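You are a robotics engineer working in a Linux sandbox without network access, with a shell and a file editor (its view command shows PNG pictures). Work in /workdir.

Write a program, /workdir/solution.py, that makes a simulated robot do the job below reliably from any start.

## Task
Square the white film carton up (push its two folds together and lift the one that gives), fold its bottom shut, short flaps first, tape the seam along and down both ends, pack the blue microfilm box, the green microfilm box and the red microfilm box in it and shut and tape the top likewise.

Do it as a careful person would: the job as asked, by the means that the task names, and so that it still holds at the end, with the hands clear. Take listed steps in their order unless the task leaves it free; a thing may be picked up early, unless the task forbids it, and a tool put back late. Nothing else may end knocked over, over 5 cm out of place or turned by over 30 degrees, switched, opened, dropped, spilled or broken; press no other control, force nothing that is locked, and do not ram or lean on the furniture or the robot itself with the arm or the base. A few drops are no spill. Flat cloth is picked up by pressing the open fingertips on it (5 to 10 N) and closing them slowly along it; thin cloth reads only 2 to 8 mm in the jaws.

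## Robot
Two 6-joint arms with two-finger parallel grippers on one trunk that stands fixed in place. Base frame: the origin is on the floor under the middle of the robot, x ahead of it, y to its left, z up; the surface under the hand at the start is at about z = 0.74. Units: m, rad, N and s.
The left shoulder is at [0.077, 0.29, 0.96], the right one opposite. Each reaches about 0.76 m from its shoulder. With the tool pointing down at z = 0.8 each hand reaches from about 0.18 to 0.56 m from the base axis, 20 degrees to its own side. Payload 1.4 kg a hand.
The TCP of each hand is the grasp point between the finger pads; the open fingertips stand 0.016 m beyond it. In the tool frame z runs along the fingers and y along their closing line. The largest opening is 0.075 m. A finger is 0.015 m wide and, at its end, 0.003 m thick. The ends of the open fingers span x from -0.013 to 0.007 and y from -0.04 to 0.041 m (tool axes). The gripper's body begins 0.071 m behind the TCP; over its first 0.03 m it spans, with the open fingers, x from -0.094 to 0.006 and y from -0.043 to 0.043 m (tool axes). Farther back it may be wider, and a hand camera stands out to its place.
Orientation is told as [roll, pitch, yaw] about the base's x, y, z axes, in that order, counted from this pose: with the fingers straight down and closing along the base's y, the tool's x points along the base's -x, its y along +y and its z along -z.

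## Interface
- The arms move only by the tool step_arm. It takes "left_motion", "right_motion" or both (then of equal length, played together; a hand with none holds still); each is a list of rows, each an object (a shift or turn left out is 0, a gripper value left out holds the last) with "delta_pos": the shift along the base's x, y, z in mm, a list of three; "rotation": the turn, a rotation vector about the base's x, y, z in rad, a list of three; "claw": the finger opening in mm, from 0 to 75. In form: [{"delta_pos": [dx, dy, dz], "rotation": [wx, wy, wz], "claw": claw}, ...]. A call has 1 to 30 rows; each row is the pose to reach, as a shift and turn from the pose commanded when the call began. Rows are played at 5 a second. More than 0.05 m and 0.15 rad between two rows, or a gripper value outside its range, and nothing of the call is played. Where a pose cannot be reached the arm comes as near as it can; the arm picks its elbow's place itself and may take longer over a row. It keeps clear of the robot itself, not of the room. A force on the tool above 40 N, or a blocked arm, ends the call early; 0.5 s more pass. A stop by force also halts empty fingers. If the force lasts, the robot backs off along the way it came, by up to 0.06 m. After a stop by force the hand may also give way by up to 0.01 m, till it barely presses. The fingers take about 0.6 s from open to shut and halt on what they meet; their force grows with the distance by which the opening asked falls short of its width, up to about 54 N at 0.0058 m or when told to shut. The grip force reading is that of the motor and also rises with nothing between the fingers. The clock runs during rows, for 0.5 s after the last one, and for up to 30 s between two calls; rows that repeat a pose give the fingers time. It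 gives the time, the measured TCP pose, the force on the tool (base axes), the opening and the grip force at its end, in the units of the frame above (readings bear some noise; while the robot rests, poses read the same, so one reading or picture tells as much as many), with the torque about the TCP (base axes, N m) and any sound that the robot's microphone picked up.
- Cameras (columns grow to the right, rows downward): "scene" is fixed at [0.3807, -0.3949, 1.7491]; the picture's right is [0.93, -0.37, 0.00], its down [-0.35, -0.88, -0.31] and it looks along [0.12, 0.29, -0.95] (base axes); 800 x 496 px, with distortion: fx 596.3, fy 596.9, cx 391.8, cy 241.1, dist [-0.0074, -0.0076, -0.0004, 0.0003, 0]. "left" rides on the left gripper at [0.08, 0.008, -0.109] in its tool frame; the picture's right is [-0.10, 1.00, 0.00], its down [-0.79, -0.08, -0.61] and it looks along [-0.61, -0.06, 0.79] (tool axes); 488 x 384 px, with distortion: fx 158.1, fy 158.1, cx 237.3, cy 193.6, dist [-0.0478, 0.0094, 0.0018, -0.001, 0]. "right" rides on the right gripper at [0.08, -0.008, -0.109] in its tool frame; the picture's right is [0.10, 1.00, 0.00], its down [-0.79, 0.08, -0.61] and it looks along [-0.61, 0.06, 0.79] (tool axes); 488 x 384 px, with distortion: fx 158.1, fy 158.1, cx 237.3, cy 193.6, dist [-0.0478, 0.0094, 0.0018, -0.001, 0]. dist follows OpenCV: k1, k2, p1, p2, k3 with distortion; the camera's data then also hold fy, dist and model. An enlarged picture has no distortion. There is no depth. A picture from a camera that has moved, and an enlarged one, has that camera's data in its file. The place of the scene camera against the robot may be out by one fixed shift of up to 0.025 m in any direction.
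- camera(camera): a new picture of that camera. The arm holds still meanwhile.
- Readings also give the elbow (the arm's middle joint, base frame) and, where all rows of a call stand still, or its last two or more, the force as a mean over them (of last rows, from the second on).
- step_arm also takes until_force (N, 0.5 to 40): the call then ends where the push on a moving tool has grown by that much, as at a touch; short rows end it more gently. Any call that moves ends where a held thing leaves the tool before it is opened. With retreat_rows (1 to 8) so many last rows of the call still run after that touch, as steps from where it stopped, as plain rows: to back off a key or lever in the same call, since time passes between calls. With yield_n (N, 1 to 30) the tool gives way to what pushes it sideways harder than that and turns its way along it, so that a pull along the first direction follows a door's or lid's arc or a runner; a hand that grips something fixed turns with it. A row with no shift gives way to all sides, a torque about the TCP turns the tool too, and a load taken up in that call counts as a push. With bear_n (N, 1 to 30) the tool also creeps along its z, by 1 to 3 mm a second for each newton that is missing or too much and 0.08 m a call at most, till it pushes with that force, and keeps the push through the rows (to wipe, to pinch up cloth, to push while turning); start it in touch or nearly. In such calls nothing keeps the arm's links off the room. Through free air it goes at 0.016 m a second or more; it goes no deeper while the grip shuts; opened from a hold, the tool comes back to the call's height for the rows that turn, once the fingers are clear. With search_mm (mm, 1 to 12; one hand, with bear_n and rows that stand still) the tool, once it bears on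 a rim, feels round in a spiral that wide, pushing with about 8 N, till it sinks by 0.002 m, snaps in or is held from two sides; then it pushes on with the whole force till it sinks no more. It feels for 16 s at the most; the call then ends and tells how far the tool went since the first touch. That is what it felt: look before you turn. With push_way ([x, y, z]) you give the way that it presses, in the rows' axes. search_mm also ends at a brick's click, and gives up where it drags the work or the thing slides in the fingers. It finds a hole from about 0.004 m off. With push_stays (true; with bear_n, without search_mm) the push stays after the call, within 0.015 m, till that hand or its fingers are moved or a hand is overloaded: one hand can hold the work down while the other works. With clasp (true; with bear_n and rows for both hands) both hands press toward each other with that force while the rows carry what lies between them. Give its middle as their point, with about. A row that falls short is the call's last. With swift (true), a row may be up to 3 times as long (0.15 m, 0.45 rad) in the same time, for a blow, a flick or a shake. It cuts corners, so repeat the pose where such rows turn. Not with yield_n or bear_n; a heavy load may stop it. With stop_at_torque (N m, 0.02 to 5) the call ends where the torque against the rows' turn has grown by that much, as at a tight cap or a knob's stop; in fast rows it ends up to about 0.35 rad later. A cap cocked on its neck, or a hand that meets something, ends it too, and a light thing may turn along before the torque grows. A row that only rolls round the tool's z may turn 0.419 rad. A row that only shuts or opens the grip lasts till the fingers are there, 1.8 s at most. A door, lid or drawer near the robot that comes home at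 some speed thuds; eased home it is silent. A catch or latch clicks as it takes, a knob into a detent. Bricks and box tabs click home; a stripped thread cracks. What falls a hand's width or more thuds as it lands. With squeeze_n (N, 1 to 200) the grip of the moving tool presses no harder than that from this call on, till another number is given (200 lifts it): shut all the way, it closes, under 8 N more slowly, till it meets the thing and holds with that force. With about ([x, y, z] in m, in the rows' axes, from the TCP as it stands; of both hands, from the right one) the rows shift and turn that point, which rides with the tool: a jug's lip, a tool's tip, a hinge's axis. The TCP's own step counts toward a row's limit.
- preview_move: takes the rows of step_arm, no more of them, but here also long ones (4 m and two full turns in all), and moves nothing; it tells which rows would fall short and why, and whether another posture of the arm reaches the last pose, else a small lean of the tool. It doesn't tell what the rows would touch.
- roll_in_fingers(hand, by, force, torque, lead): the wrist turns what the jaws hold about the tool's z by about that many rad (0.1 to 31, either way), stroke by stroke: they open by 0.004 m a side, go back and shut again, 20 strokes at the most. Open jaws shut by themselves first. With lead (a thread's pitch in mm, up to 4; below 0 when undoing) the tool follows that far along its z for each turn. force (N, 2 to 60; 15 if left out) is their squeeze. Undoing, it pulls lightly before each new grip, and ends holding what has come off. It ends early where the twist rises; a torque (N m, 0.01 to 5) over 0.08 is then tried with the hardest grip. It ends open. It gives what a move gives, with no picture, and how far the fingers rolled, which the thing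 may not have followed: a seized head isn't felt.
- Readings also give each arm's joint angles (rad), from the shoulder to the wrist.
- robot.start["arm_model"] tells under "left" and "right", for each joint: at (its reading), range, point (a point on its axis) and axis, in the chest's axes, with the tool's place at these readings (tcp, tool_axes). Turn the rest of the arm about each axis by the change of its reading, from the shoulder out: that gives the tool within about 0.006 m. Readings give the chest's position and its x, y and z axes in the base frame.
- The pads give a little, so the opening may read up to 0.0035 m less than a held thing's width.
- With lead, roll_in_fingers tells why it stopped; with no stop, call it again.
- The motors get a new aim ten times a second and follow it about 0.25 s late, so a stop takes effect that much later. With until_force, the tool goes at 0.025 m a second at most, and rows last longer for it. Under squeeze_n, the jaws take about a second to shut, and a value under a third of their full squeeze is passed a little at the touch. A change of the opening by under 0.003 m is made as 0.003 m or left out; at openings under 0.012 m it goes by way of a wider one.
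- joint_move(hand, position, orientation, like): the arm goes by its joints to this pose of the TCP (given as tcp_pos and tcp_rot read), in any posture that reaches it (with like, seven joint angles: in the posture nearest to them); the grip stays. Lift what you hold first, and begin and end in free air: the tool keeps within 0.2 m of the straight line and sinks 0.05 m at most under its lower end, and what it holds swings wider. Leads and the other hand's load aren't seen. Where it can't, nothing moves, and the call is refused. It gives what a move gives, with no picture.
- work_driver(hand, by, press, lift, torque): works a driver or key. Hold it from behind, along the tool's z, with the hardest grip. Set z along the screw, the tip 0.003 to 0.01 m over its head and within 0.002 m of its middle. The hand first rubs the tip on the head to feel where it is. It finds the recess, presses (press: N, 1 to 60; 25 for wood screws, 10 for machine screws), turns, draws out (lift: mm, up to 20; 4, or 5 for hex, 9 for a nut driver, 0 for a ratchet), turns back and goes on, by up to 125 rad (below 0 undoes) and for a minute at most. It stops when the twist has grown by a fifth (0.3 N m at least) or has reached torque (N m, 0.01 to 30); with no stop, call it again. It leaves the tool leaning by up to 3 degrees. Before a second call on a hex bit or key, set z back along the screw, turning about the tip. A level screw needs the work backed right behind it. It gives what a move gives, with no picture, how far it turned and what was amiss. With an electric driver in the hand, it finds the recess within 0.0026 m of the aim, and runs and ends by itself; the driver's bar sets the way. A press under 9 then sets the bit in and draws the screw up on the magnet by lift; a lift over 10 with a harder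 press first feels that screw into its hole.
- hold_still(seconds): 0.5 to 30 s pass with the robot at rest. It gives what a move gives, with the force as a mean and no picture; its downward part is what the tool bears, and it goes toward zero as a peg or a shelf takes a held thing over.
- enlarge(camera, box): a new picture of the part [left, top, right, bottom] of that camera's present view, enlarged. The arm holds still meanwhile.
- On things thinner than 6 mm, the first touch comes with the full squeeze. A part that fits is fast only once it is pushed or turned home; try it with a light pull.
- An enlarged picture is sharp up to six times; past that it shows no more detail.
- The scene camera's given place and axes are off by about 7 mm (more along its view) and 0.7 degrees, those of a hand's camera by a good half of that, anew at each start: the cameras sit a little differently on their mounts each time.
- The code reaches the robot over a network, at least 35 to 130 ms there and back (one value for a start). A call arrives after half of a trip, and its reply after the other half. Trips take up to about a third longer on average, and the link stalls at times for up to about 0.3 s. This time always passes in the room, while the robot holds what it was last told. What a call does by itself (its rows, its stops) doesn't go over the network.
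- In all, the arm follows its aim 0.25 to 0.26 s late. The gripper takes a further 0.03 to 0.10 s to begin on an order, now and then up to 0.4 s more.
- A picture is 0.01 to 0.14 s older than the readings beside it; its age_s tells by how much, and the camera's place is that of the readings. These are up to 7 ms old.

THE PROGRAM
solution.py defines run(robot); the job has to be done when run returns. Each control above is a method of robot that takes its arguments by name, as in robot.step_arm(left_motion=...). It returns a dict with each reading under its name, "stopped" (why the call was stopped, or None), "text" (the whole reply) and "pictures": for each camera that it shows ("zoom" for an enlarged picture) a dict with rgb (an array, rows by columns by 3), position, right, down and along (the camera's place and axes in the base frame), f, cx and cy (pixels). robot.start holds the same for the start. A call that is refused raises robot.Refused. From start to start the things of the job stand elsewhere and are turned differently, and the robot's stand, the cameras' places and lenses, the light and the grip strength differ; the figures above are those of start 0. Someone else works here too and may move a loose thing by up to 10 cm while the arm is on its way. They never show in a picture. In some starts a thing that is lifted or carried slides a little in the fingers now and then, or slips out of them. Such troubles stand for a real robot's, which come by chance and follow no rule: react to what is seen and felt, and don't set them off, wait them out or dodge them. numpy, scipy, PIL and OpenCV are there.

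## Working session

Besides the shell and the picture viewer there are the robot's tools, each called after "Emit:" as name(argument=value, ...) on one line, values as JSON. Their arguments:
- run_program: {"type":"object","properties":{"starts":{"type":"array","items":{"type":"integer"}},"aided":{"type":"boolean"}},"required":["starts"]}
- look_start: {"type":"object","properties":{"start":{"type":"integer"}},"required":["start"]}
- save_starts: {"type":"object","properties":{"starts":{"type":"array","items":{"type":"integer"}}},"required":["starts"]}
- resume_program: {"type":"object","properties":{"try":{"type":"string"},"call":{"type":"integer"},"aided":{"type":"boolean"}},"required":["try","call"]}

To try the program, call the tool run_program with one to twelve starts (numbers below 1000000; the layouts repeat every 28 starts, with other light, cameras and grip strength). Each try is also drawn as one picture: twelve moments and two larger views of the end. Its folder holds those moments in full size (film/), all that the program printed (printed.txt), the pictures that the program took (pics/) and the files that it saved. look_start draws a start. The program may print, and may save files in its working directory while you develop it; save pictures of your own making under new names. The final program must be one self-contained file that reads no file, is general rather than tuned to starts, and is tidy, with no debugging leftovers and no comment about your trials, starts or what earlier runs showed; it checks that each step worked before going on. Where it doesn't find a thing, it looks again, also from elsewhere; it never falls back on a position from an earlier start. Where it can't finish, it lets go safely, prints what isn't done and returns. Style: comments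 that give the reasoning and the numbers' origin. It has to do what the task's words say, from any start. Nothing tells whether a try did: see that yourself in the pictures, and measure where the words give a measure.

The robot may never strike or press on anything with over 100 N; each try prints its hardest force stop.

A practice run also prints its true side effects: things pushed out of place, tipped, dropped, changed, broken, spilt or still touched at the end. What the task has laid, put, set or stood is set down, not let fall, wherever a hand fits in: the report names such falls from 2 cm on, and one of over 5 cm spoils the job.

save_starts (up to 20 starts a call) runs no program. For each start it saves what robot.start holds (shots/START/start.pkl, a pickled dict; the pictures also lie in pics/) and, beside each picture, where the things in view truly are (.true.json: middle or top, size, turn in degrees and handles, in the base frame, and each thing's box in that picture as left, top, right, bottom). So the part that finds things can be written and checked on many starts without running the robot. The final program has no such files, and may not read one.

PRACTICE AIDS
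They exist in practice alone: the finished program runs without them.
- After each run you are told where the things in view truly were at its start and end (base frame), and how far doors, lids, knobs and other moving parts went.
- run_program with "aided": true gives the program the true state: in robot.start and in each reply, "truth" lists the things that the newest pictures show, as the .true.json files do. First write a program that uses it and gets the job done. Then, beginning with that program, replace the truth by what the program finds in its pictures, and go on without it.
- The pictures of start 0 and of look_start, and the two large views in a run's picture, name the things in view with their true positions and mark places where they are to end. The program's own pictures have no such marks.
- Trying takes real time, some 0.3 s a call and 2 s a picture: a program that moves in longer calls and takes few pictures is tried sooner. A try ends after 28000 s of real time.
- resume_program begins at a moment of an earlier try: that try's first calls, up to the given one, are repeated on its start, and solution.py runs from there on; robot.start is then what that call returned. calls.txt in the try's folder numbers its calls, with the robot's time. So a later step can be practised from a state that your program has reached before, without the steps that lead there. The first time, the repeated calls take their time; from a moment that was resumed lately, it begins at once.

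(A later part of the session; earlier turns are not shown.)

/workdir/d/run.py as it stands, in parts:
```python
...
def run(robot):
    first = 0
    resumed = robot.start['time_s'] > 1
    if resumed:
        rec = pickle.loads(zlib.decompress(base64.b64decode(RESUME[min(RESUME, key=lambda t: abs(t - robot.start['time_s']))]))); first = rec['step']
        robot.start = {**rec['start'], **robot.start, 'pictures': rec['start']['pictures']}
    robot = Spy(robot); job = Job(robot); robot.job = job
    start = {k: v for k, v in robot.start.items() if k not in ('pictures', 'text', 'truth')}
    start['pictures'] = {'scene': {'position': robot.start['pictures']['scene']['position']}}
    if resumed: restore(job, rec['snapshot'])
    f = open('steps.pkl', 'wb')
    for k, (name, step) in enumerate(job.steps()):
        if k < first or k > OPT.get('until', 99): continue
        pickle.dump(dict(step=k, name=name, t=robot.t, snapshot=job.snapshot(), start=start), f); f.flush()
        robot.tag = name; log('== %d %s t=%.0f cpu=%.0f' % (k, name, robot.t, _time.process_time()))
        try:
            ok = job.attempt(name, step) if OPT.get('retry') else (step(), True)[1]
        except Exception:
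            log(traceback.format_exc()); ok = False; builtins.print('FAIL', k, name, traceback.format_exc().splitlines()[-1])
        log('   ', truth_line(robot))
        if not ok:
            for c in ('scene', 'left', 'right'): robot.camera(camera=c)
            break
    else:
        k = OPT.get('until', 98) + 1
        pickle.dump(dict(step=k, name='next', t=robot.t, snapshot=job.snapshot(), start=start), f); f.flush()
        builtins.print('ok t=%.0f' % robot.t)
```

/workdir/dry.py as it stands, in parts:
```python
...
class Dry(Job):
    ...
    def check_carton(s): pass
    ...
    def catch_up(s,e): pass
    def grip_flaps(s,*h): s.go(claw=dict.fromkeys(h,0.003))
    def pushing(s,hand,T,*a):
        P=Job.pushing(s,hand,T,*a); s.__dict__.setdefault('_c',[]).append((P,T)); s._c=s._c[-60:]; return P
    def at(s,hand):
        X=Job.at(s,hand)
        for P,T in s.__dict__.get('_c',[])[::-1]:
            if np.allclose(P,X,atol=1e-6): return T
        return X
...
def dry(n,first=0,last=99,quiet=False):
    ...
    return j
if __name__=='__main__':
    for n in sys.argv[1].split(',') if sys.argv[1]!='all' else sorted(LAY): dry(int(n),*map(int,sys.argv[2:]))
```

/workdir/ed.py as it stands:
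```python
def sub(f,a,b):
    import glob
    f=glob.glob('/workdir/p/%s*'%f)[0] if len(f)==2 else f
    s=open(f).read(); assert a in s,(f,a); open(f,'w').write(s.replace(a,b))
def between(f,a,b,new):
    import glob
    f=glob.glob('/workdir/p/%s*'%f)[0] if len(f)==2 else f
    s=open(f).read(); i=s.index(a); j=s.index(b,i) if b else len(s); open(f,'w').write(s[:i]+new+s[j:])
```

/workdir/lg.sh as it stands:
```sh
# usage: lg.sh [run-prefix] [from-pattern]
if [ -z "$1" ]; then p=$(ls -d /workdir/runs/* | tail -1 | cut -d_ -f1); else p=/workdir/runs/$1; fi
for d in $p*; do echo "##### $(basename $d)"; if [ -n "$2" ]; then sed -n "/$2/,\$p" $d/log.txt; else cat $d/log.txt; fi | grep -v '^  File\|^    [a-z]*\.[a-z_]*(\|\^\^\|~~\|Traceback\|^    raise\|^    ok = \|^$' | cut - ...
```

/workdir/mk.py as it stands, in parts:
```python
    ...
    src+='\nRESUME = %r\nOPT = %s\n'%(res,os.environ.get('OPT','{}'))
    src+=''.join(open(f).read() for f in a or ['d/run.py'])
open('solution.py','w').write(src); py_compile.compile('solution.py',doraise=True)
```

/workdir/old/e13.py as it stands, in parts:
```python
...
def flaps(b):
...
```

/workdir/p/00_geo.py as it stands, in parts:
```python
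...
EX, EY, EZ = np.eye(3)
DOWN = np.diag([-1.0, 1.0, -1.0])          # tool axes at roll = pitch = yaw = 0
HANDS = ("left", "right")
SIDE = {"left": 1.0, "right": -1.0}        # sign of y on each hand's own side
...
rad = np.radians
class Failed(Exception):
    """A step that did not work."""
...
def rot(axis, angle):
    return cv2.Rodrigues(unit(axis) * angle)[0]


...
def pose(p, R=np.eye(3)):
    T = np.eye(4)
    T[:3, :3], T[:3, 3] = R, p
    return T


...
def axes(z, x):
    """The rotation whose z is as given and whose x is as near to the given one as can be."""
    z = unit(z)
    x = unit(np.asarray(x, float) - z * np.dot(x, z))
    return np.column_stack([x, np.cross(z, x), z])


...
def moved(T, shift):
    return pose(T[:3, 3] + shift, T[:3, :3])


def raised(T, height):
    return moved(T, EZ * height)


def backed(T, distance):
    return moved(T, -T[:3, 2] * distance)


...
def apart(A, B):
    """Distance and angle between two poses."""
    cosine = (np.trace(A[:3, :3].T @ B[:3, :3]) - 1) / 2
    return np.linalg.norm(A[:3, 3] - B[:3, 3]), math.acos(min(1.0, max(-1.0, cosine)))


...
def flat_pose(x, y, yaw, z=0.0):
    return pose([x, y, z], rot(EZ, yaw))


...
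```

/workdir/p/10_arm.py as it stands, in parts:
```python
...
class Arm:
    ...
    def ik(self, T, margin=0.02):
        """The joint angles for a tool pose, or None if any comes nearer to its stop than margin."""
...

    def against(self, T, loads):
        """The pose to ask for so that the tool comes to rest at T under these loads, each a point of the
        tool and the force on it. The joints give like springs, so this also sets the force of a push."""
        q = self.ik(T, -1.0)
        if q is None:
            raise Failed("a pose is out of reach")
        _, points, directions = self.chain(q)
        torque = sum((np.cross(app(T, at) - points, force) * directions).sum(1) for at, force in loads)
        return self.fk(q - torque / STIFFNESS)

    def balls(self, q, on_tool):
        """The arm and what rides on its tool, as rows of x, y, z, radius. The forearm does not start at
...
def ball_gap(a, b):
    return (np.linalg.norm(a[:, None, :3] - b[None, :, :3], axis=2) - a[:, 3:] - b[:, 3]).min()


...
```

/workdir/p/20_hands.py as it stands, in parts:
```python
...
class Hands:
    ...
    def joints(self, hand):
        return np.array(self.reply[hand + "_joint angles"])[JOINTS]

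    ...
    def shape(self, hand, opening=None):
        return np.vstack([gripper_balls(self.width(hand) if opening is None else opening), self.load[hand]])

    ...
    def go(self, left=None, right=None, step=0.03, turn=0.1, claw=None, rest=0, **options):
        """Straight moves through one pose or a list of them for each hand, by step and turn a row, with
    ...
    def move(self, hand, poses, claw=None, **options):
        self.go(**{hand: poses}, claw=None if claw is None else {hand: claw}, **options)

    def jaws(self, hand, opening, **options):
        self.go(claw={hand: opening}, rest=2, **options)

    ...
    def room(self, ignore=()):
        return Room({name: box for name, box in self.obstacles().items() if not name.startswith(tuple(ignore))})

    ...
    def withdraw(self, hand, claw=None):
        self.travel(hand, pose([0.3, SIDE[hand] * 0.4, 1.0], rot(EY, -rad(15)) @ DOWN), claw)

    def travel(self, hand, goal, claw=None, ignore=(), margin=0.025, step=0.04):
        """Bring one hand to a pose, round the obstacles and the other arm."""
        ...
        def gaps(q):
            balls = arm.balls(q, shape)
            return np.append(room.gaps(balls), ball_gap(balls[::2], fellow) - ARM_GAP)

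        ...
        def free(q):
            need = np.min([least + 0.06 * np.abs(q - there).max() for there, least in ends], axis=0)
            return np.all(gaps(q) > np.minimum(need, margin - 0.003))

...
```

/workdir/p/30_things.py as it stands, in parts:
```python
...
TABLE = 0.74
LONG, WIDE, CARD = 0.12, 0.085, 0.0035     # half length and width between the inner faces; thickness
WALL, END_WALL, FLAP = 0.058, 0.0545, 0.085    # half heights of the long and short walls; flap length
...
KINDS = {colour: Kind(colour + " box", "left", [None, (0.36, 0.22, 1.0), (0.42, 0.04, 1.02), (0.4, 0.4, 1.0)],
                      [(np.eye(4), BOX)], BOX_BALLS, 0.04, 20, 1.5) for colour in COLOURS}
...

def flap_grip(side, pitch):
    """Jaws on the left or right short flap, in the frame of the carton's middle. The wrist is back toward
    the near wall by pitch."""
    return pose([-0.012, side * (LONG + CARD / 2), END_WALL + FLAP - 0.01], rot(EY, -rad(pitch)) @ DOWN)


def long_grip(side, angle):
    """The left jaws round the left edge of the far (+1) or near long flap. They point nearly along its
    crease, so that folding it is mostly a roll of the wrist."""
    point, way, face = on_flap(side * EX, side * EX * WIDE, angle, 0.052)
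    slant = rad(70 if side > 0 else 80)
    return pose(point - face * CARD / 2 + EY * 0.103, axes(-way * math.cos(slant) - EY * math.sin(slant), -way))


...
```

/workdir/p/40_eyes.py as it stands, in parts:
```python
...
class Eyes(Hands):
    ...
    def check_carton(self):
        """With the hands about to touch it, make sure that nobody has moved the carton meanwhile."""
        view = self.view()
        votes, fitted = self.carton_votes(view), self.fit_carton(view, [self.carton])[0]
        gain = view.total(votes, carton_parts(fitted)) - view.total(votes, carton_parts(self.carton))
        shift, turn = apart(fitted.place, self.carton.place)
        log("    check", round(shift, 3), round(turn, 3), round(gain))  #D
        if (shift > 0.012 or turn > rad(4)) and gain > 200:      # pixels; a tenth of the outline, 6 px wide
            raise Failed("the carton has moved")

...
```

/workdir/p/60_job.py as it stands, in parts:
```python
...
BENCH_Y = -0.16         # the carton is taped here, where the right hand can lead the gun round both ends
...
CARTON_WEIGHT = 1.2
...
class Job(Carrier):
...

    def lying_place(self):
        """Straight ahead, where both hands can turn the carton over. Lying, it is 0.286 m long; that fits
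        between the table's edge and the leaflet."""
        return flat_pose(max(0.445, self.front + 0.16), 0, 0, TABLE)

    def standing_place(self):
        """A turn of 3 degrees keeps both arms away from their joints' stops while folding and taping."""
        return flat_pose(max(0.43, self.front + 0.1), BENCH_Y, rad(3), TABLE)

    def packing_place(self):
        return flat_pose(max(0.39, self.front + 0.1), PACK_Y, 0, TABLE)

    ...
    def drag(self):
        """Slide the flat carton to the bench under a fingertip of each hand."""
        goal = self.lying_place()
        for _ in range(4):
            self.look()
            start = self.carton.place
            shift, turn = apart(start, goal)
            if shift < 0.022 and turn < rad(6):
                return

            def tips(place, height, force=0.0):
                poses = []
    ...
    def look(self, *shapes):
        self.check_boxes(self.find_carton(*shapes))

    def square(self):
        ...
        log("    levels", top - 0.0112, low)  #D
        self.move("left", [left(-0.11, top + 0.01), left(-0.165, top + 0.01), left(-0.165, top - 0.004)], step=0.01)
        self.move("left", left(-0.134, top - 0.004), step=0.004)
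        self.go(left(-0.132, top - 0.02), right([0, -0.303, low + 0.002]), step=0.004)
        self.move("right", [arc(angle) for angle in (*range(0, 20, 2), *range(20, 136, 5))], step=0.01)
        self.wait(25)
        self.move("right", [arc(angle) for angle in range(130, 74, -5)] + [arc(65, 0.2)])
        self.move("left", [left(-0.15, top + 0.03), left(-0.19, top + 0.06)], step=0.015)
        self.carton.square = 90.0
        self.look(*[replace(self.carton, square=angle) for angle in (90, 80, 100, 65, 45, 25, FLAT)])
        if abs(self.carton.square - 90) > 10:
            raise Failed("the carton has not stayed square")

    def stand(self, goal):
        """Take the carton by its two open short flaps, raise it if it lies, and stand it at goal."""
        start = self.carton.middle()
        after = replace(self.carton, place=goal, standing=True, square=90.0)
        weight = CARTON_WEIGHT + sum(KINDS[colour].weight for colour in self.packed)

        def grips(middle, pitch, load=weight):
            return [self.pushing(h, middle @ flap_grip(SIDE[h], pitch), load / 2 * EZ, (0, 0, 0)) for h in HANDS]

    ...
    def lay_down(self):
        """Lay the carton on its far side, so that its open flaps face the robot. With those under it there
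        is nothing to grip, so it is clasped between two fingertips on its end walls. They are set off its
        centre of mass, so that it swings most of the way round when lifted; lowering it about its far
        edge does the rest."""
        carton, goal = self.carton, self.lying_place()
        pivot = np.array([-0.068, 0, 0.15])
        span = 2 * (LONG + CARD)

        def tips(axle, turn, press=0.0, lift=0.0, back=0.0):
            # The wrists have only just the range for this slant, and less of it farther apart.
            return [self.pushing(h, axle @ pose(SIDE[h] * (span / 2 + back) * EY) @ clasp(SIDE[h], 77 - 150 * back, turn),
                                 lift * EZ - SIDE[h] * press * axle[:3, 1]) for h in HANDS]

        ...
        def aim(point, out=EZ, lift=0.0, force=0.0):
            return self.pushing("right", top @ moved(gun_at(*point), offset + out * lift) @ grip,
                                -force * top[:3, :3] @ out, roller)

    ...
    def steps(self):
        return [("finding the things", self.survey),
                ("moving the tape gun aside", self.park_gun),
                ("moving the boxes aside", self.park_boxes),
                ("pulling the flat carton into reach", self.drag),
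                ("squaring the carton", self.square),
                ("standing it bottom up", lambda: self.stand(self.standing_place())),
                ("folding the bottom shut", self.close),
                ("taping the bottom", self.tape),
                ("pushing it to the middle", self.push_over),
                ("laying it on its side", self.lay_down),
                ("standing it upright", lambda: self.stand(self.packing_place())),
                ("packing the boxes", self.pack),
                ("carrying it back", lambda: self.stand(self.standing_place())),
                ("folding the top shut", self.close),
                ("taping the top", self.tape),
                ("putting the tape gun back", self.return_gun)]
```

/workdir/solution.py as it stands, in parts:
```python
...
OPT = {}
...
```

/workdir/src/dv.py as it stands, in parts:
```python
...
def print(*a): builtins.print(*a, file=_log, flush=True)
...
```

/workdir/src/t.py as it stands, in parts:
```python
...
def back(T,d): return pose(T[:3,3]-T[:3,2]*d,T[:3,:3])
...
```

```bash
cd /workdir && cat ed.py && cat > e1.py <<'EOF'
from ed import *
between('30','def flap_grip(side, pitch):','def long_grip(',
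'''def flap_grip(side):
    """Jaws on the left or right short flap, in the frame of the carton's middle. So high up, the arms only
    reach with their wrists well back."""
    return pose([-0.012, side * (LONG + CARD / 2), END_WALL + FLAP - 0.01], rot(EY, -rad(43)) @ DOWN)


def edge_grip(slant, bend=0.0):
    """The left jaws on the free edge of the far long flap, in the frame of the carton's middle. They point
    to the right, slant degrees from square to that edge, and bend the flap outward."""
    R = axes(-EZ * math.cos(rad(slant)) - EY * math.sin(rad(slant)), -EZ)
    return pose([WIDE + CARD / 2, 0.02, WALL + FLAP - 0.014], rot(EY, rad(bend)) @ R)


''')
between('60','    def lying_place(self):','    def standing_place(',
'''    def flat_place(self):
        """Flat, the carton is 0.286 m deep; that fits between the table's edge and the leaflet."""
        return flat_pose(max(0.445, self.front + 0.15), BENCH_Y, 0, TABLE)

''')
sub('60','''        goal = self.lying_place()
        for _ in range(4):''','''        goal = self.flat_place()
        for _ in range(4):''')
between('60','    def stand(self, goal):','    def grip_flaps(',
'''    def stand_up(self, goal):
        """Raise the lying carton by its upper long flap, so that the end that faced the robot points up.
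        That is mostly a roll of the wrist. Its far lower edge slides toward the robot meanwhile."""
        after = replace(self.carton, place=goal, standing=True, square=90.0)
        depth = after.middle()[2, 3] - TABLE
        start = self.carton.place @ pose([depth, -2 * WIDE * math.cos(rad(self.carton.square)), 0])

        def grip(angle, slant):
            edge = between(start, goal @ pose(-(WIDE + CARD) * EX), np.interp(angle, [10, 65], [0, 1]))
            middle = edge @ pose(EZ * np.interp(angle, [0, 10, 70, 90], [0, 0.008, 0.008, 0]), rot(EY, rad(angle - 90)))
            # The wrist's pitch ends short of the lying flap's level, so at first it bends that a little.
            return middle @ pose([WIDE + CARD, 0, depth]) @ edge_grip(slant, np.interp(angle, [0, 45], [22, 0]))

        def way(slant):
            poses = [grip(angle, slant) for angle in range(0, 91, 5)]
            return [moved(poses[0], -0.04 * start[:3, 0])] + poses + [moved(poses[-1], [0, 0.03, 0.035])]

        poses = max(map(way, range(55, 81, 5)), key=lambda poses: min(map(self.arm["left"].slack, poses)))
        self.withdraw("right")
        self.travel("left", poses[0], 0.036, margin=0.015)
        self.check_carton()
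        self.move("left", poses[1], step=0.01)
        self.grip_flaps("left")
        self.move("left", [self.pushing("left", T, CARTON_WEIGHT / 2 * EZ) for T in poses[2:-2]] + [poses[-2]],
                  step=0.012, turn=0.045, rest=2)
        self.jaws("left", 0.024)
        self.move("left", poses[-1], step=0.012)
        self.carton = after
        self.look()

    def carry_carton(self, goal):
        """Set the standing carton at goal, by its two open short flaps."""
        weight = CARTON_WEIGHT + sum(KINDS[colour].weight for colour in self.packed)

        def grips(carton, lift=0.0):
            return [self.pushing(h, raised(carton.middle() @ flap_grip(SIDE[h]), lift),
                                 (lift > 0) * weight / 2 * EZ, (0, 0, 0)) for h in HANDS]

        for _ in range(3):
            shift, turn = apart(self.carton.place, goal)
            if shift < 0.018 and turn < rad(4):
                return
            before, after = self.carton, replace(self.carton, place=goal)
            for hand, T in zip(HANDS, grips(before)):
                self.travel(hand, backed(T, 0.055), 0.045, margin=0.015)
            self.check_carton()
            self.go(*grips(before), step=0.012)
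            self.grip_flaps(*HANDS)
            self.go(*map(list, zip(grips(before, 0.01), grips(after, 0.01))), step=0.012, turn=0.05, rest=1)
            self.go(*grips(after), step=0.005, rest=1)
            self.go(claw=dict.fromkeys(HANDS, 0.03), rest=3)
            self.go(*[backed(self.aim[h], 0.055) for h in HANDS], step=0.02)
            self.carton = after
            self.look()
        raise Failed("the carton does not stay where it is set down")

''')
sub('60','''        carton, goal = self.carton, self.lying_place()''','''        carton, goal = self.carton, flat_pose(max(0.51, self.front + 0.155), 0, 0, TABLE)''')
between('60','''                ("standing it bottom up"''','''                ("folding the top shut"''','''                ("standing it bottom up", lambda: self.stand_up(self.standing_place())),
                ("lining it up", lambda: self.carry_carton(self.standing_place())),
                ("folding the bottom shut", self.close),
                ("taping the bottom", self.tape),
                ("pushing it to the middle", self.push_over),
                ("laying it on its side", self.lay_down),
                ("standing it upright", lambda: self.stand_up(self.packing_place())),
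                ("lining it up", lambda: self.carry_carton(self.packing_place())),
                ("packing the boxes", self.pack),
                ("carrying it back", lambda: self.carry_carton(self.standing_place())),
''')
sub('10','''    def against(self, T, loads):''','''    def slack(self, T):
        """How far the joint nearest to its stop is from it at this pose."""
        q = self.ik(T, 0.0)
        return -1.0 if q is None else np.minimum(q - self.lo, self.hi - q).min()

    def against(self, T, loads):''')
EOF
python3 e1.py && python3 dry.py 0,3
```

```text
def sub(f,a,b):
    import glob
    f=glob.glob('/workdir/p/%s*'%f)[0] if len(f)==2 else f
    s=open(f).read(); assert a in s,(f,a); open(f,'w').write(s.replace(a,b))
def between(f,a,b,new):
    import glob
    f=glob.glob('/workdir/p/%s*'%f)[0] if len(f)==2 else f
    s=open(f).read(); i=s.index(a); j=s.index(b,i) if b else len(s); open(f,'w').write(s[:i]+new+s[j:])
0 0 finding the things t=8 cpu=0.2 (3, 4) (3, 4) arms 178 {} 
0 1 moving the tape gun as t=23 cpu=0.4 (99, None) (5, 4) arms 534 {} 
0 2 moving the boxes aside t=75 cpu=3.5 (4, 4) (99, None) arms 430 {} 
0 3 pulling the flat carto t=100 cpu=1.1 (3, 4) (3, 4) arms 154 {} 
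0 4 squaring the carton t=160 cpu=0.8 (4, 4) (8, 4) arms 27 {'r:gun': 10} 
0 5 standing it bottom up t=160 cpu=1.4 (99, None) (99, None) arms 9000 {} FAILED no free way for the right arm
3 0 finding the things t=6 cpu=0.2 (99, None) (3, 4) arms 356 {} 
3 1 moving the tape gun as t=22 cpu=0.3 (99, None) (6, 4) arms 533 {} 
3 2 moving the boxes aside t=75 cpu=3.6 (9, 4) (99, None) arms 420 {} 
3 3 pulling the flat carto t=104 cpu=0.9 (3, 4) (4, 4) arms 105 {} 
3 4 squaring the carton t=165 cpu=2.9 (5, 4) (7, 4) arms 24 {'r:gun': 11} FAILED no free way for the right arm
```

```bash
cd /workdir && cat > t11.py <<'EOF'
import sys
src=open('dry.py').read().replace("if __name__=='__main__':","if 0:")
exec(src)
for n in (0,3):
    j=dry(n,4,5)
    for h in HANDS:
        q=j.joints(h); room=j.room(); B=j.arm[h].balls(q,j.shape(h)); g=room.gaps(B)
        print(h,np.degrees(q).round(),j.at(h)[:3,3],[(room.names[i],round(g[i]*1e3)) for i in np.argsort(g)[:4]])
    print('arms',ball_gap(*[j.arm[h].balls(j.joints(h),j.shape(h)) for h in HANDS]))
    q=j.arm['right'].ik(pose([0.3, -0.4, 1.0], rot(EY, -rad(15)) @ DOWN)); print(np.degrees(q).round(), j.carton)
EOF
python3 t11.py
```

```text
0 4 squaring the carton t=160 cpu=0.7 (4, 4) (8, 4) arms 27 {'r:gun': 10} 
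0 5 standing it bottom up t=160 cpu=1.1 (99, None) (99, None) arms 9000 {} FAILED no free way for the right arm
left [ 78.  65.  48.  60. 118. -14.] [ 0.252 -0.16   0.814] [('shoulders', 33), ('carton flap 2 1', 54), ('trunk', 57), ('table', 59)]
right [-27.  28.  87.  57.  48. -16.] [ 0.443 -0.379  0.933] [('shoulders', 70), ('carton wall 3', 83), ('carton wall 2', 87), ('carton flap 3 1', 96)]
arms 0.02742131920464523
[-23.  -6. 105.  67.  84. -22.] Carton(place=array([[ 1.   ,  0.   ,  0.   ,  0.449],
       [ 0.   ,  1.   ,  0.   , -0.16 ],
       [ 0.   ,  0.   ,  1.   ,  0.74 ],
       [ 0.   ,  0.   ,  0.   ,  1.   ]]), standing=False, square=90, upper=(0, 0, 0, 0), lower=(0, 0, 0, 0))
3 4 squaring the carton t=165 cpu=2.7 (5, 4) (7, 4) arms 24 {'r:gun': 11} FAILED no free way for the right arm
left [ 78.  64.  49.  60. 118. -14.] [ 0.247 -0.16   0.814] [('shoulders', 30), ('carton flap 2 1', 54), ('trunk', 55), ('table', 59)]
right [-27.  27.  88.  57.  48. -17.] [ 0.439 -0.379  0.933] [('shoulders', 70), ('carton wall 3', 83), ('carton wall 2', 86), ('carton flap 3 1', 96)]
arms 0.023868433355447777
[-23.  -6. 105.  67.  84. -22.] Carton(place=array([[ 1.   ,  0.   ,  0.   ,  0.445],
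       [ 0.   ,  1.   ,  0.   , -0.16 ],
       [ 0.   ,  0.   ,  1.   ,  0.74 ],
       [ 0.   ,  0.   ,  0.   ,  1.   ]]), standing=False, square=90, upper=(0, 0, 0, 0), lower=(0, 0, 0, 0))
```

```bash
cd /workdir && cat > e1.py <<'EOF'
from ed import *
sub('20','''            return np.all(gaps(q) > np.minimum(need, margin - 0.003))''','''            return np.all(gaps(q) > np.minimum(need, np.maximum(ends[0][1], ends[1][1])))''')
EOF
python3 e1.py && python3 dry.py 0,3 4
```

```text
0 4 squaring the carton t=160 cpu=0.8 (4, 4) (8, 4) arms 27 {'r:gun': 10} 
0 5 standing it bottom up t=187 cpu=1.1 (3, 4) (21, 4) arms 30 {'l:carton': 10} 
0 6 lining it up t=187 cpu=0.0 (99, None) (99, None) arms 9000 {} 
0 7 folding the bottom shu t=284 cpu=2.4 (5, 4) (3, 4) arms 42 {'l:carton': -13, 'r:carton': -13} 
0 8 taping the bottom t=403 cpu=3.0 (18, 4) (5, 4) arms 34 {} 
0 9 pushing it to the midd t=417 cpu=0.6 (99, None) (3, 4) arms 479 {'r:carton': -22} 
0 10 laying it on its side t=448 cpu=0.8 (9, 5) (3, 4) arms 232 {'l:blue': 9} 
0 11 standing it upright t=480 cpu=1.2 (3, 4) (5, 4) arms 310 {} 
0 12 lining it up t=480 cpu=0.0 (99, None) (99, None) arms 9000 {} 
0 13 packing the boxes t=563 cpu=2.4 (4, 4) (99, None) arms 322 {'l:carton': -1} 
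0 14 carrying it back t=589 cpu=0.9 (3, 4) (3, 4) arms 110 {} 
0 15 folding the top shut t=684 cpu=1.9 (8, 4) (3, 4) arms 42 {'l:carton': -11, 'r:carton': -13} 
0 16 taping the top t=803 cpu=2.5 (11, 4) (5, 4) arms 42 {} 
0 17 putting the tape gun b t=827 cpu=0.7 (21, 4) (21, 4) arms 503 {} 
3 4 squaring the carton t=165 cpu=3.5 (5, 4) (7, 4) arms 24 {'r:gun': 11} FAILED no free way for the right arm
```

```bash
cd /workdir && cat > e1.py <<'EOF'
from ed import *
sub('60','''        self.carton.square = 90.0
        self.look(''','''        self.carton.square = 90.0
        self.withdraw("left")
        self.look(''')
EOF
python3 e1.py && python3 dry.py 3 4 && OPT="{'until':8}" RES="054_start3 5" python3 mk.py
```

```text
3 4 squaring the carton t=176 cpu=1.9 (5, 4) (4, 4) arms 24 {'r:gun': 11} 
3 5 standing it bottom up t=203 cpu=1.0 (20, 4) (4, 4) arms 154 {'l:carton': 10} 
3 6 lining it up t=203 cpu=0.0 (99, None) (99, None) arms 9000 {} 
3 7 folding the bottom shu t=297 cpu=2.3 (12, 5) (4, 4) arms 42 {'l:carton': -13, 'r:carton': -13} 
3 8 taping the bottom t=421 cpu=3.1 (18, 4) (4, 4) arms 34 {} 
3 9 pushing it to the midd t=435 cpu=0.4 (99, None) (4, 4) arms 479 {'r:carton': -22} 
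3 10 laying it on its side t=465 cpu=0.8 (9, 5) (4, 4) arms 231 {'l:green': 12} 
3 11 standing it upright t=495 cpu=1.1 (7, 3) (4, 4) arms 310 {} 
3 12 lining it up t=495 cpu=0.0 (99, None) (99, None) arms 9000 {} 
3 13 packing the boxes t=579 cpu=2.4 (6, 4) (99, None) arms 338 {'l:carton': -1} 
3 14 carrying it back t=605 cpu=0.8 (32, 4) (4, 4) arms 108 {} 
3 15 folding the top shut t=700 cpu=2.1 (13, 4) (4, 4) arms 42 {'l:carton': -11, 'r:carton': -13} 
3 16 taping the top t=824 cpu=2.8 (11, 4) (4, 4) arms 42 {} 
3 17 putting the tape gun b t=843 cpu=0.4 (21, 4) (5, 4) arms 503 {} 
resume 054_start3 call 96 standing it bottom up 241.5 241.5
```

Emit:
resume_program(try="054_start3", call=96, aided=true)

```text
start 3: the program ran to its end; ended at 244 s after 3 calls; force stops 0; side effects: none; picture: runs/075_start3/film.png
truly, at the start (base frame, m): white film carton middle [0.366, -0.088, 0.742], turned -58.0 degrees; blue microfilm box middle [0.314, 0.274, 0.789], turned -16.0 degrees; white film carton inside top [0.322, -0.115, 0.828], turned -58.0 degrees; green microfilm box middle [0.409, 0.144, 0.789], turned -93.0 degrees; red microfilm box middle [0.557, 0.227, 0.789], turned 4.0 degrees; white film carton left bottom flap middle [0.265, -0.11, 0.749], turned to 0.0 degrees (shut 90.0, open 0.0); white film carton left wall middle [0.347, -0.058, 0.749], turned to 2.0 degrees (shut 90.0, open 0.0); white film carton front bottom flap middle [0.281, -0.142, 0.742], turned to 0.0 degrees (shut 90.0, open 0.0); white film carton left top flap middle [0.429, -0.006, 0.749], turned to 0.0 degrees (shut 90.0, open 0.0); white film carton front top flap middle [0.452, -0.033, 0.742], turned to 0.0 degrees (shut 90.0, open 0.0); white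 film carton back bottom flap middle [0.372, -0.285, 0.752], turned to 0.0 degrees (shut 90.0, open 0.0); white film carton back wall middle [0.457, -0.231, 0.752], turned to 178.0 degrees (shut 90.0, open 0.0); white film carton right bottom flap middle [0.394, -0.313, 0.745], turned to -0.0 degrees (shut 90.0, open 0.0); white film carton back top flap middle [0.543, -0.177, 0.752], turned to 0.0 degrees (shut 90.0, open 0.0)
truly, at the end (base frame, m): white film carton middle [0.464, -0.158, 0.742], turned -91.0 degrees; blue microfilm box middle [0.301, 0.35, 0.789], turned -90.0 degrees; white film carton inside top [0.412, -0.156, 0.829], turned -91.0 degrees; green microfilm box middle [0.48, 0.351, 0.789], turned -90.0 degrees; red microfilm box middle [0.401, 0.347, 0.789], turned 90.0 degrees; white film carton front bottom flap middle [0.362, -0.155, 0.742], turned to -0.0 degrees (shut 90.0, open 0.0); white film carton back bottom flap middle [0.362, -0.166, 0.915], turned to 0.0 degrees (shut 90.0, open 0.0); white film carton left bottom flap middle [0.369, -0.039, 0.829], turned to 0.3 degrees (shut 90.0, open 0.0); white film carton right bottom flap middle [0.363, -0.282, 0.828], turned to -0.0 degrees (shut 90.0, open 0.0); white film carton back wall middle [0.463, -0.168, 0.915], turned to 93.6 degrees (shut 90.0, open 0.0); white film carton left wall middle [0.466, -0.041, 0.829], turned to 86.4 degrees (shut 90.0, open 0.0); white film carton right wall middle [0.461, -0.285, 0.828], turned to 86.4 degrees (shut 90.0, open 0.0); white film carton front top flap middle [0.565, -0.16, 0.742], turned to 0.0 degrees (shut 90.0, open 0.0); white film carton back top flap middle [0.565, -0.17, 0.915], turned to 0.0 degrees (shut 90.0, open 0.0);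 white film carton left top flap middle [0.564, -0.043, 0.829], turned to 0.0 degrees (shut 90.0, open 0.0); white film carton right top flap middle [0.558, -0.287, 0.828], turned to -0.0 degrees (shut 90.0, open 0.0)
truly, parts that move: white film carton left bottom flap turns from 90 (shut) to 0 (open) degrees: 0 at the start, 0 to 0.3 on the way, 0.3 at the end; white film carton left wall turns from 90 (shut) to 0 (open) degrees: 2 at the start, 2 to 86.4 on the way, 86.4 at the end; white film carton front bottom flap turns from 90 (shut) to 0 (open) degrees: 0 at the start, 0 to 0 on the way, -0 at the end; white film carton left top flap turns from 90 (shut) to 0 (open) degrees: 0 at the start, 0 to 0 on the way, 0 at the end; white film carton front top flap turns from 90 (shut) to 0 (open) degrees: 0 at the start, 0 to 0 on the way, 0 at the end; white film carton back bottom flap turns from 90 (shut) to 0 (open) degrees: 0 at the start, 0 to 0 on the way, 0 at the end; white film carton back wall turns from 90 (shut) to 0 (open) degrees: 178 at the start, 93.6 to 178 on the way, 93.6 at the end; white film carton right bottom flap turns from 90 (shut) to 0 (open) degrees: -0 at the start, -0 to -0 on the way, -0 at the end
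FAIL 5 standing it bottom up <run_path>.Failed: no free way for the right arm
```

```bash
cd /workdir && python3 - <<'EOF'
from ed import *
sub('d/run.py',"    f = open('steps.pkl', 'wb')\n","    first = OPT.get('first', first)\n    exec(OPT.get('pre', ''))\n    f = open('steps.pkl', 'wb')\n")
EOF
OPT="{'until':8,'pre':'job.withdraw(HANDS[0])'}" RES="054_start3 5" python3 mk.py
```

```text
resume 054_start3 call 96 standing it bottom up 241.5 241.5
```

Emit:
resume_program(try="054_start3", call=96, aided=true)

```text
start 3: the program ran to its end; ended at 288 s after 19 calls; force stops 0; side effects: none; picture: runs/076_start3/film.png
truly, at the start (base frame, m): white film carton middle [0.366, -0.088, 0.742], turned -58.0 degrees; blue microfilm box middle [0.314, 0.274, 0.789], turned -16.0 degrees; white film carton inside top [0.322, -0.115, 0.828], turned -58.0 degrees; green microfilm box middle [0.409, 0.144, 0.789], turned -93.0 degrees; red microfilm box middle [0.557, 0.227, 0.789], turned 4.0 degrees; white film carton left bottom flap middle [0.265, -0.11, 0.749], turned to 0.0 degrees (shut 90.0, open 0.0); white film carton left wall middle [0.347, -0.058, 0.749], turned to 2.0 degrees (shut 90.0, open 0.0); white film carton front bottom flap middle [0.281, -0.142, 0.742], turned to 0.0 degrees (shut 90.0, open 0.0); white film carton left top flap middle [0.429, -0.006, 0.749], turned to 0.0 degrees (shut 90.0, open 0.0); white film carton front top flap middle [0.452, -0.033, 0.742], turned to 0.0 degrees (shut 90.0, open 0.0); white film carton back bottom flap middle [0.372, -0.285, 0.752], turned to 0.0 degrees (shut 90.0, open 0.0); white film carton back wall middle [0.457, -0.231, 0.752], turned to 178.0 degrees (shut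 90.0, open 0.0); white film carton right bottom flap middle [0.394, -0.313, 0.745], turned to -0.0 degrees (shut 90.0, open 0.0); white film carton back top flap middle [0.543, -0.177, 0.752], turned to 0.0 degrees (shut 90.0, open 0.0)
truly, at the end (base frame, m): white film carton middle [0.345, -0.156, 0.884], turned -87.0 degrees; blue microfilm box middle [0.301, 0.35, 0.789], turned -90.0 degrees; white film carton inside top [0.431, -0.152, 0.936], turned -87.0 degrees; green microfilm box middle [0.48, 0.351, 0.789], turned -90.0 degrees; red microfilm box middle [0.401, 0.347, 0.789], turned 90.0 degrees; white film carton left bottom flap middle [0.426, -0.041, 0.981], turned to 0.3 degrees (shut 90.0, open 0.0); white film carton right bottom flap middle [0.436, -0.284, 0.981], turned to -0.0 degrees (shut 90.0, open 0.0); white film carton left wall middle [0.426, -0.04, 0.884], turned to 83.4 degrees (shut 90.0, open 0.0); white film carton right wall middle [0.437, -0.284, 0.884], turned to 83.4 degrees (shut 90.0, open 0.0); white film carton front bottom flap middle [0.345, -0.156, 0.985], turned to 0.1 degrees (shut 90.0, open 0.0); white film carton back bottom flap middle [0.517, -0.168, 0.985], turned to 1.4 degrees (shut 90.0, open 0.0); white film carton back wall middle [0.518, -0.168, 0.884], turned to 96.6 degrees (shut 90.0, open 0.0); white film carton left top flap middle [0.426, -0.04, 0.787], turned to 0.0 degrees (shut 90.0, open 0.0); white film carton right top flap middle [0.436, -0.284, 0.787], turned to -0.0 degrees (shut 90.0, open 0.0); white film carton front top flap middle [0.345, -0.156, 0.783], turned to 1.2 degrees (shut 90.0, open 0.0); white film carton back top flap middle [0.517, -0.168, 0.783], turned to 0.6 degrees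 (shut 90.0, open 0.0)
truly, parts that move: white film carton left bottom flap turns from 90 (shut) to 0 (open) degrees: 0 at the start, 0 to 0.3 on the way, 0.3 at the end; white film carton left wall turns from 90 (shut) to 0 (open) degrees: 2 at the start, 2 to 86.4 on the way, 83.4 at the end; white film carton front bottom flap turns from 90 (shut) to 0 (open) degrees: 0 at the start, 0 to 0.1 on the way, 0.1 at the end; white film carton left top flap turns from 90 (shut) to 0 (open) degrees: 0 at the start, 0 to 0 on the way, 0 at the end; white film carton front top flap turns from 90 (shut) to 0 (open) degrees: 0 at the start, 0 to 4.7 on the way, 1.2 at the end; white film carton back bottom flap turns from 90 (shut) to 0 (open) degrees: 0 at the start, -10.1 to 1.9 on the way, 1.4 at the end; white film carton back wall turns from 90 (shut) to 0 (open) degrees: 178 at the start, 93.6 to 178 on the way, 96.6 at the end; white film carton right bottom flap turns from 90 (shut) to 0 (open) degrees: -0 at the start, -0 to -0 on the way, -0 at the end
FAIL 7 folding the bottom shut <run_path>.Failed: the carton has moved
```

```bash
cd /workdir && sh lg.sh
```

```text
##### 076_start3
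== 5 standing it bottom up t=248 cpu=1
    check 0.003 0.0 82
    flap 0.0042
    carton [ 0.425 -0.172  0.052] 90.0 True 0.61 0.01
    C [0.345, -0.156, 0.884] yaw -87.0 tilt 90 lew=83 | b [0.301, 0.35, 0.789] -90 | g [0.48, 0.351, 0.789] -90 | r [0.401, 0.347, 0.789] 90 | G [0.36, -0.652, 0.769] 37
== 6 lining it up t=280 cpu=1
    C [0.345, -0.156, 0.884] yaw -87.0 tilt 90 lew=83 | b [0.301, 0.35, 0.789] -90 | g [0.48, 0.351, 0.789] -90 | r [0.401, 0.347, 0.789] 90 | G [0.36, -0.652, 0.769] 37
== 7 folding the bottom shut t=280 cpu=1
    check 0.007 0.12 258
<run_path>.Failed: the carton has moved
    C [0.345, -0.156, 0.884] yaw -87.0 tilt 90 lew=83 | b [0.301, 0.35, 0.789] -90 | g [0.48, 0.351, 0.789] -90 | r [0.401, 0.347, 0.789] 90 | G [0.36, -0.652, 0.769] 37
```

```bash
cd /workdir && cat tr.py; cat ov.py; for r in 066 067; do sh lg.sh $r | grep -v "^      "; done
```

```text
# tr.py run tag : calls of a step with tip positions and carton truth
exec(open('dev.py').read())
for c in calls(rundir(sys.argv[1])):
    if sys.argv[2] in c['tag']:
        r=c['reply']; T={t['name'].replace('white film ',''):t for t in r['truth']}
        o='%.1f %s'%(r['time_s'],c['name'][:4])
        if c['name']!='camera': o+=' L%s R%s F %s %s'%(*[app(tool(r,h),TIP) for h in HANDS],r['left_ft_force'],r['right_ft_force'])
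        else: o+=' '+' '.join('%s %s y%.0f t%.0f'%(n[7:] or 'C',t['centre'],t['yaw'],t['tilt']) for n,t in T.items() if n in('carton','carton left wall','carton right wall') and 'yaw' in t)+''.join(' %s=%.0f'%(n.split()[1][:2]+n.split()[2][0],t['now']) for n,t in T.items() if 'now' in t and abs(t['now'])>2.5)
        print(o)
# ov.py run tag [cols] [w] [idx...] : the pictures of a step; env O=1 draws the believed carton
exec(open('dev.py').read())
a=sys.argv[1:]; P=pics(a[0],a[1]); idx=[int(x) for x in a[4:]] or range(len(P))
print([(i,os.path.basename(c['file'])[:-4]) for i,c in enumerate(P)])
ims=[overlay(P[i]) if os.environ.get('O') else loadpic(P[i]['file'])['rgb'] for i in idx]
if os.environ.get('B'):
    l,t,r,b=map(int,os.environ['B'].split(',')); ims=[im[t:b,l:r] if im.shape[1]==800 else im for im in ims]
mont(ims,'a.jpg',int(a[2]) if a[2:] else 2,int(a[3]) if a[3:] else 700,[os.path.basename(P[i]['file'])[:-4] for i in idx])
##### 066_start0
== 6 lining it up t=261 cpu=0
    check 0.001 0.01 55
    flap 0.0028
    carton [ 0.431 -0.155 -0.018] 90.0 True 0.74 0.0
    check 0.0 0.0 0
    flap 0.0028
    carton [ 0.427 -0.153  0.012] 90.0 True 0.74 0.01
    C [0.344, -0.152, 0.884] yaw -88.0 tilt 90 lew=88 | b [0.515, 0.351, 0.789] 86 | g [0.343, 0.347, 0.789] -92 | r [0.421, 0.344, 0.789] 86 | G [0.36, -0.655, 0.769] 35
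== 7 folding the bottom shut t=313 cpu=2
    check 0.0 0.0 0
    carton [ 0.426 -0.143  0.012] 90.0 True 0.78 0.0
    check 0.003 0.01 316
    flap 0.0032
    anchor [ 0.044 -0.063  0.005]
    holder [-0.019  0.092  0.004]
    carton [ 0.475 -0.156 -0.238] 90.0 True 0.64 0.24
    holder [-0.076  0.085  0.005]
    C [0.395, -0.138, 0.88] yaw -103.0 tilt 89 bab=52 bat=6 frb=4 frt=-20 leb=89 lew=92 rib=86 | b [0.515, 0.351, 0.789] 86 | g [0.343, 0.347, 0.789] -92 | r [0.421, 0.344, 0.789] 86 | G [0.36, -0.655, 0.769] 35
== 8 taping the bottom t=396 cpu=3
    take gun [ 0.36  -0.66   0.611] [ 0.356 -0.661  0.628]
    width 0.0217
    return View(picture, self.fix if camera == "scene" else np.eye(4), self.bare)
<run_path>.Failed: the table is not in view
    C [0.395, -0.138, 0.88] yaw -103.0 tilt 89 bab=51 bat=6 frb=4 frt=-20 leb=89 lew=92 rib=86 | b [0.515, 0.351, 0.789] 86 | g [0.343, 0.347, 0.789] -92 | r [0.421, 0.344, 0.789] 86 | G [0.405, -0.431, 0.984] 80 TILT 88
##### 067_start0
== 7 folding the bottom shut t=313 cpu=0
    check 0.0 0.0 0
    carton [ 0.425 -0.143  0.007] 90.0 True 0.79 0.0
    check 0.002 0.01 287
    flap 0.0028
    anchor [ 0.044 -0.063  0.005]
    flap 0.0028
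    holder [-0.01   0.087  0.004]
    carton [ 0.432 -0.151 -0.043] 90.0 True 0.87 0.0
    holder [-0.02   0.093  0.005]
    C [0.35, -0.148, 0.884] yaw -92.0 tilt 90 bab=89 bat=7 frb=90 frt=-3 leb=90 lew=91 rib=90 | b [0.515, 0.351, 0.789] 86 | g [0.343, 0.347, 0.789] -92 | r [0.421, 0.344, 0.789] 86 | G [0.36, -0.655, 0.769] 35
== 8 taping the bottom t=417 cpu=2
    take gun [ 0.36  -0.66   0.611] [ 0.356 -0.661  0.625]
    width 0.0217
    gun true-believed [-0.001  0.001 -0.007] {'name': 'red tape gun', 'centre': [0.419, -0.435, 0.986], 'size': [0.307, 0.125, 0.058], 'yaw': 90.0, 'tilt': 89, 'foot_top_z': [0.821, 1.152], 'handles': [[0.419, -0.462, 1.077]]}
    offset [0.    0.001 0.   ] [-3.5, -2.0, -4.6]
    offset [0.    0.001 0.   ] [-0.2, -6.0, -5.3]
    offset [0.    0.001 0.002] [0.6, -1.7, 2.6]
    offset [0.    0.001 0.002] [-2.7, -1.0, -1.5]
<run_path>.Failed: a move was cut short: out of reach
    C [0.358, -0.152, 0.884] yaw -94.0 tilt 90 bab=53 bat=7 frb=88 leb=90 lew=92 rib=90 | b [0.515, 0.351, 0.789] 86 | g [0.343, 0.347, 0.789] -92 | r [0.421, 0.344, 0.789] 86 | G [0.438, 0.104, 1.008] -94 TILT 88
```

```bash
cd /workdir && python3 - <<'EOF'
from ed import *
sub('40',"and gain > 200:      # pixels; a tenth of the outline, 6 px wide","and gain > 600:      # pixels: 0.17 m of outline, 10 mm out")
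EOF
OPT="{'until':8}" RES="076 7" python3 mk.py
```

```text
resume 076_start3 call 108 folding the bottom shut 279.6 279.6
```

Emit:
resume_program(try="076_start3", call=108, aided=true)

```text
start 3: the program ran to its end; ended at 316 s after 14 calls; force stops 0; side effects: none; picture: runs/077_start3/film.png
truly, at the start (base frame, m): white film carton middle [0.366, -0.088, 0.742], turned -58.0 degrees; blue microfilm box middle [0.314, 0.274, 0.789], turned -16.0 degrees; white film carton inside top [0.322, -0.115, 0.828], turned -58.0 degrees; green microfilm box middle [0.409, 0.144, 0.789], turned -93.0 degrees; red microfilm box middle [0.557, 0.227, 0.789], turned 4.0 degrees; white film carton left bottom flap middle [0.265, -0.11, 0.749], turned to 0.0 degrees (shut 90.0, open 0.0); white film carton left wall middle [0.347, -0.058, 0.749], turned to 2.0 degrees (shut 90.0, open 0.0); white film carton front bottom flap middle [0.281, -0.142, 0.742], turned to 0.0 degrees (shut 90.0, open 0.0); white film carton left top flap middle [0.429, -0.006, 0.749], turned to 0.0 degrees (shut 90.0, open 0.0); white film carton front top flap middle [0.452, -0.033, 0.742], turned to 0.0 degrees (shut 90.0, open 0.0); white film carton back bottom flap middle [0.372, -0.285, 0.752], turned to 0.0 degrees (shut 90.0, open 0.0); white film carton back wall middle [0.457, -0.231, 0.752], turned to 178.0 degrees (shut 90.0, open 0.0); white film carton right bottom flap middle [0.394, -0.313, 0.745], turned to -0.0 degrees (shut 90.0, open 0.0); white film carton back top flap middle [0.543, -0.177, 0.752], turned to 0.0 degrees (shut 90.0, open 0.0)
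truly, at the end (base frame, m): white film carton middle [0.326, -0.161, 0.884], turned -30.0 degrees; blue microfilm box middle [0.301, 0.35, 0.789], turned -90.0 degrees; green microfilm box middle [0.48, 0.351, 0.789], turned -90.0 degrees; red microfilm box middle [0.401, 0.347, 0.789], turned 90.0 degrees
truly, parts that move: white film carton left bottom flap turns from 90 (shut) to 0 (open) degrees: 0 at the start, 0 to 5.8 on the way, 1.4 at the end; white film carton left wall turns from 90 (shut) to 0 (open) degrees: 2 at the start, 2 to 86.4 on the way, 42.7 at the end; white film carton front bottom flap turns from 90 (shut) to 0 (open) degrees: 0 at the start, -5.2 to 0.1 on the way, -1.4 at the end; white film carton left top flap turns from 90 (shut) to 0 (open) degrees: 0 at the start, 0 to 0 on the way, 0 at the end; white film carton front top flap turns from 90 (shut) to 0 (open) degrees: 0 at the start, -12.2 to 4.7 on the way, -0.2 at the end; white film carton back bottom flap turns from 90 (shut) to 0 (open) degrees: 0 at the start, -10.1 to 1.9 on the way, 0.2 at the end; white film carton back wall turns from 90 (shut) to 0 (open) degrees: 178 at the start, 93.6 to 178 on the way, 137.3 at the end; white film carton right bottom flap turns from 90 (shut) to 0 (open) degrees: -0 at the start, -0 to 1.7 on the way, 1.4 at the end
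FAIL 7 folding the bottom shut <run_path>.Failed: the carton is not seen as it should be
```

```bash
cd /workdir && sh lg.sh
```

```text
##### 077_start3
== 7 folding the bottom shut t=280 cpu=0
    check 0.006 0.12 253
    carton [ 0.361 -0.116  0.747] 90.0 True 0.52 0.36
    carton [ 0.363 -0.123  0.662] 90.0 True 0.54 0.35
<run_path>.Failed: the carton is not seen as it should be
    C [0.326, -0.161, 0.884] yaw -30.0 tilt 90 lew=43 | b [0.301, 0.35, 0.789] -90 | g [0.48, 0.351, 0.789] -90 | r [0.401, 0.347, 0.789] 90
```

```bash
cd /workdir && python3 tr.py 077 fold; O=1 B=150,0,650,420 python3 ov.py 077 fold 3 500
```

```text
284.1 step L[ 0.416 -0.024  0.991] R[ 0.022 -0.517  1.003] F [1.9, -0.5, 1.5] [-0.2, -1.7, 0.6]
287.7 step L[ 0.416 -0.024  0.989] R[ 0.434 -0.322  0.992] F [1.8, -0.6, 1.5] [-3.0, 2.6, -2.6]
287.7 came C [0.345, -0.156, 0.884] y-87 t90 lew=83 riw=83 baw=97
291.1 step L[ 0.427 -0.119  0.938] R[ 0.441 -0.225  0.946] F [-2.6, 6.8, 6.5] [-2.7, -3.9, 15.8]
303.7 hold L[ 0.427 -0.119  0.938] R[ 0.441 -0.225  0.946] F [-0.9, 3.1, 7.0] [-1.1, -4.8, 14.4]
305.7 step L[ 0.421 -0.09   0.984] R[ 0.43  -0.254  0.983] F [3.8, -3.6, 1.3] [-2.9, 1.9, -1.8]
306.7 step L[ 0.419 -0.086  1.036] R[ 0.43  -0.257  1.036] F [-2.8, 1.2, -4.0] [-4.8, 3.2, -3.4]
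310.7 step L[ 0.419 -0.086  1.037] R[ 0.021 -0.518  1.005] F [-0.7, -1.0, -1.8] [0.0, -2.8, 2.3]
310.7 came C [0.322, -0.165, 0.884] y-29 t88 baw=137 lew=43 riw=43
315.1 step L[0.216 0.456 1.006] R[ 0.021 -0.518  1.005] F [2.4, 3.0, 1.7] [-0.4, -2.4, 0.7]
315.1 came C [0.326, -0.161, 0.884] y-30 t90
315.1 came C [0.326, -0.161, 0.884] y-30 t90
315.1 came C [0.326, -0.161, 0.884] y-30 t90
315.1 came C [0.326, -0.161, 0.884] y-30 t90
[(0, '145_scene'), (1, '152_scene'), (2, '154_scene'), (3, '155_scene'), (4, '156_left'), (5, '157_right')]
```

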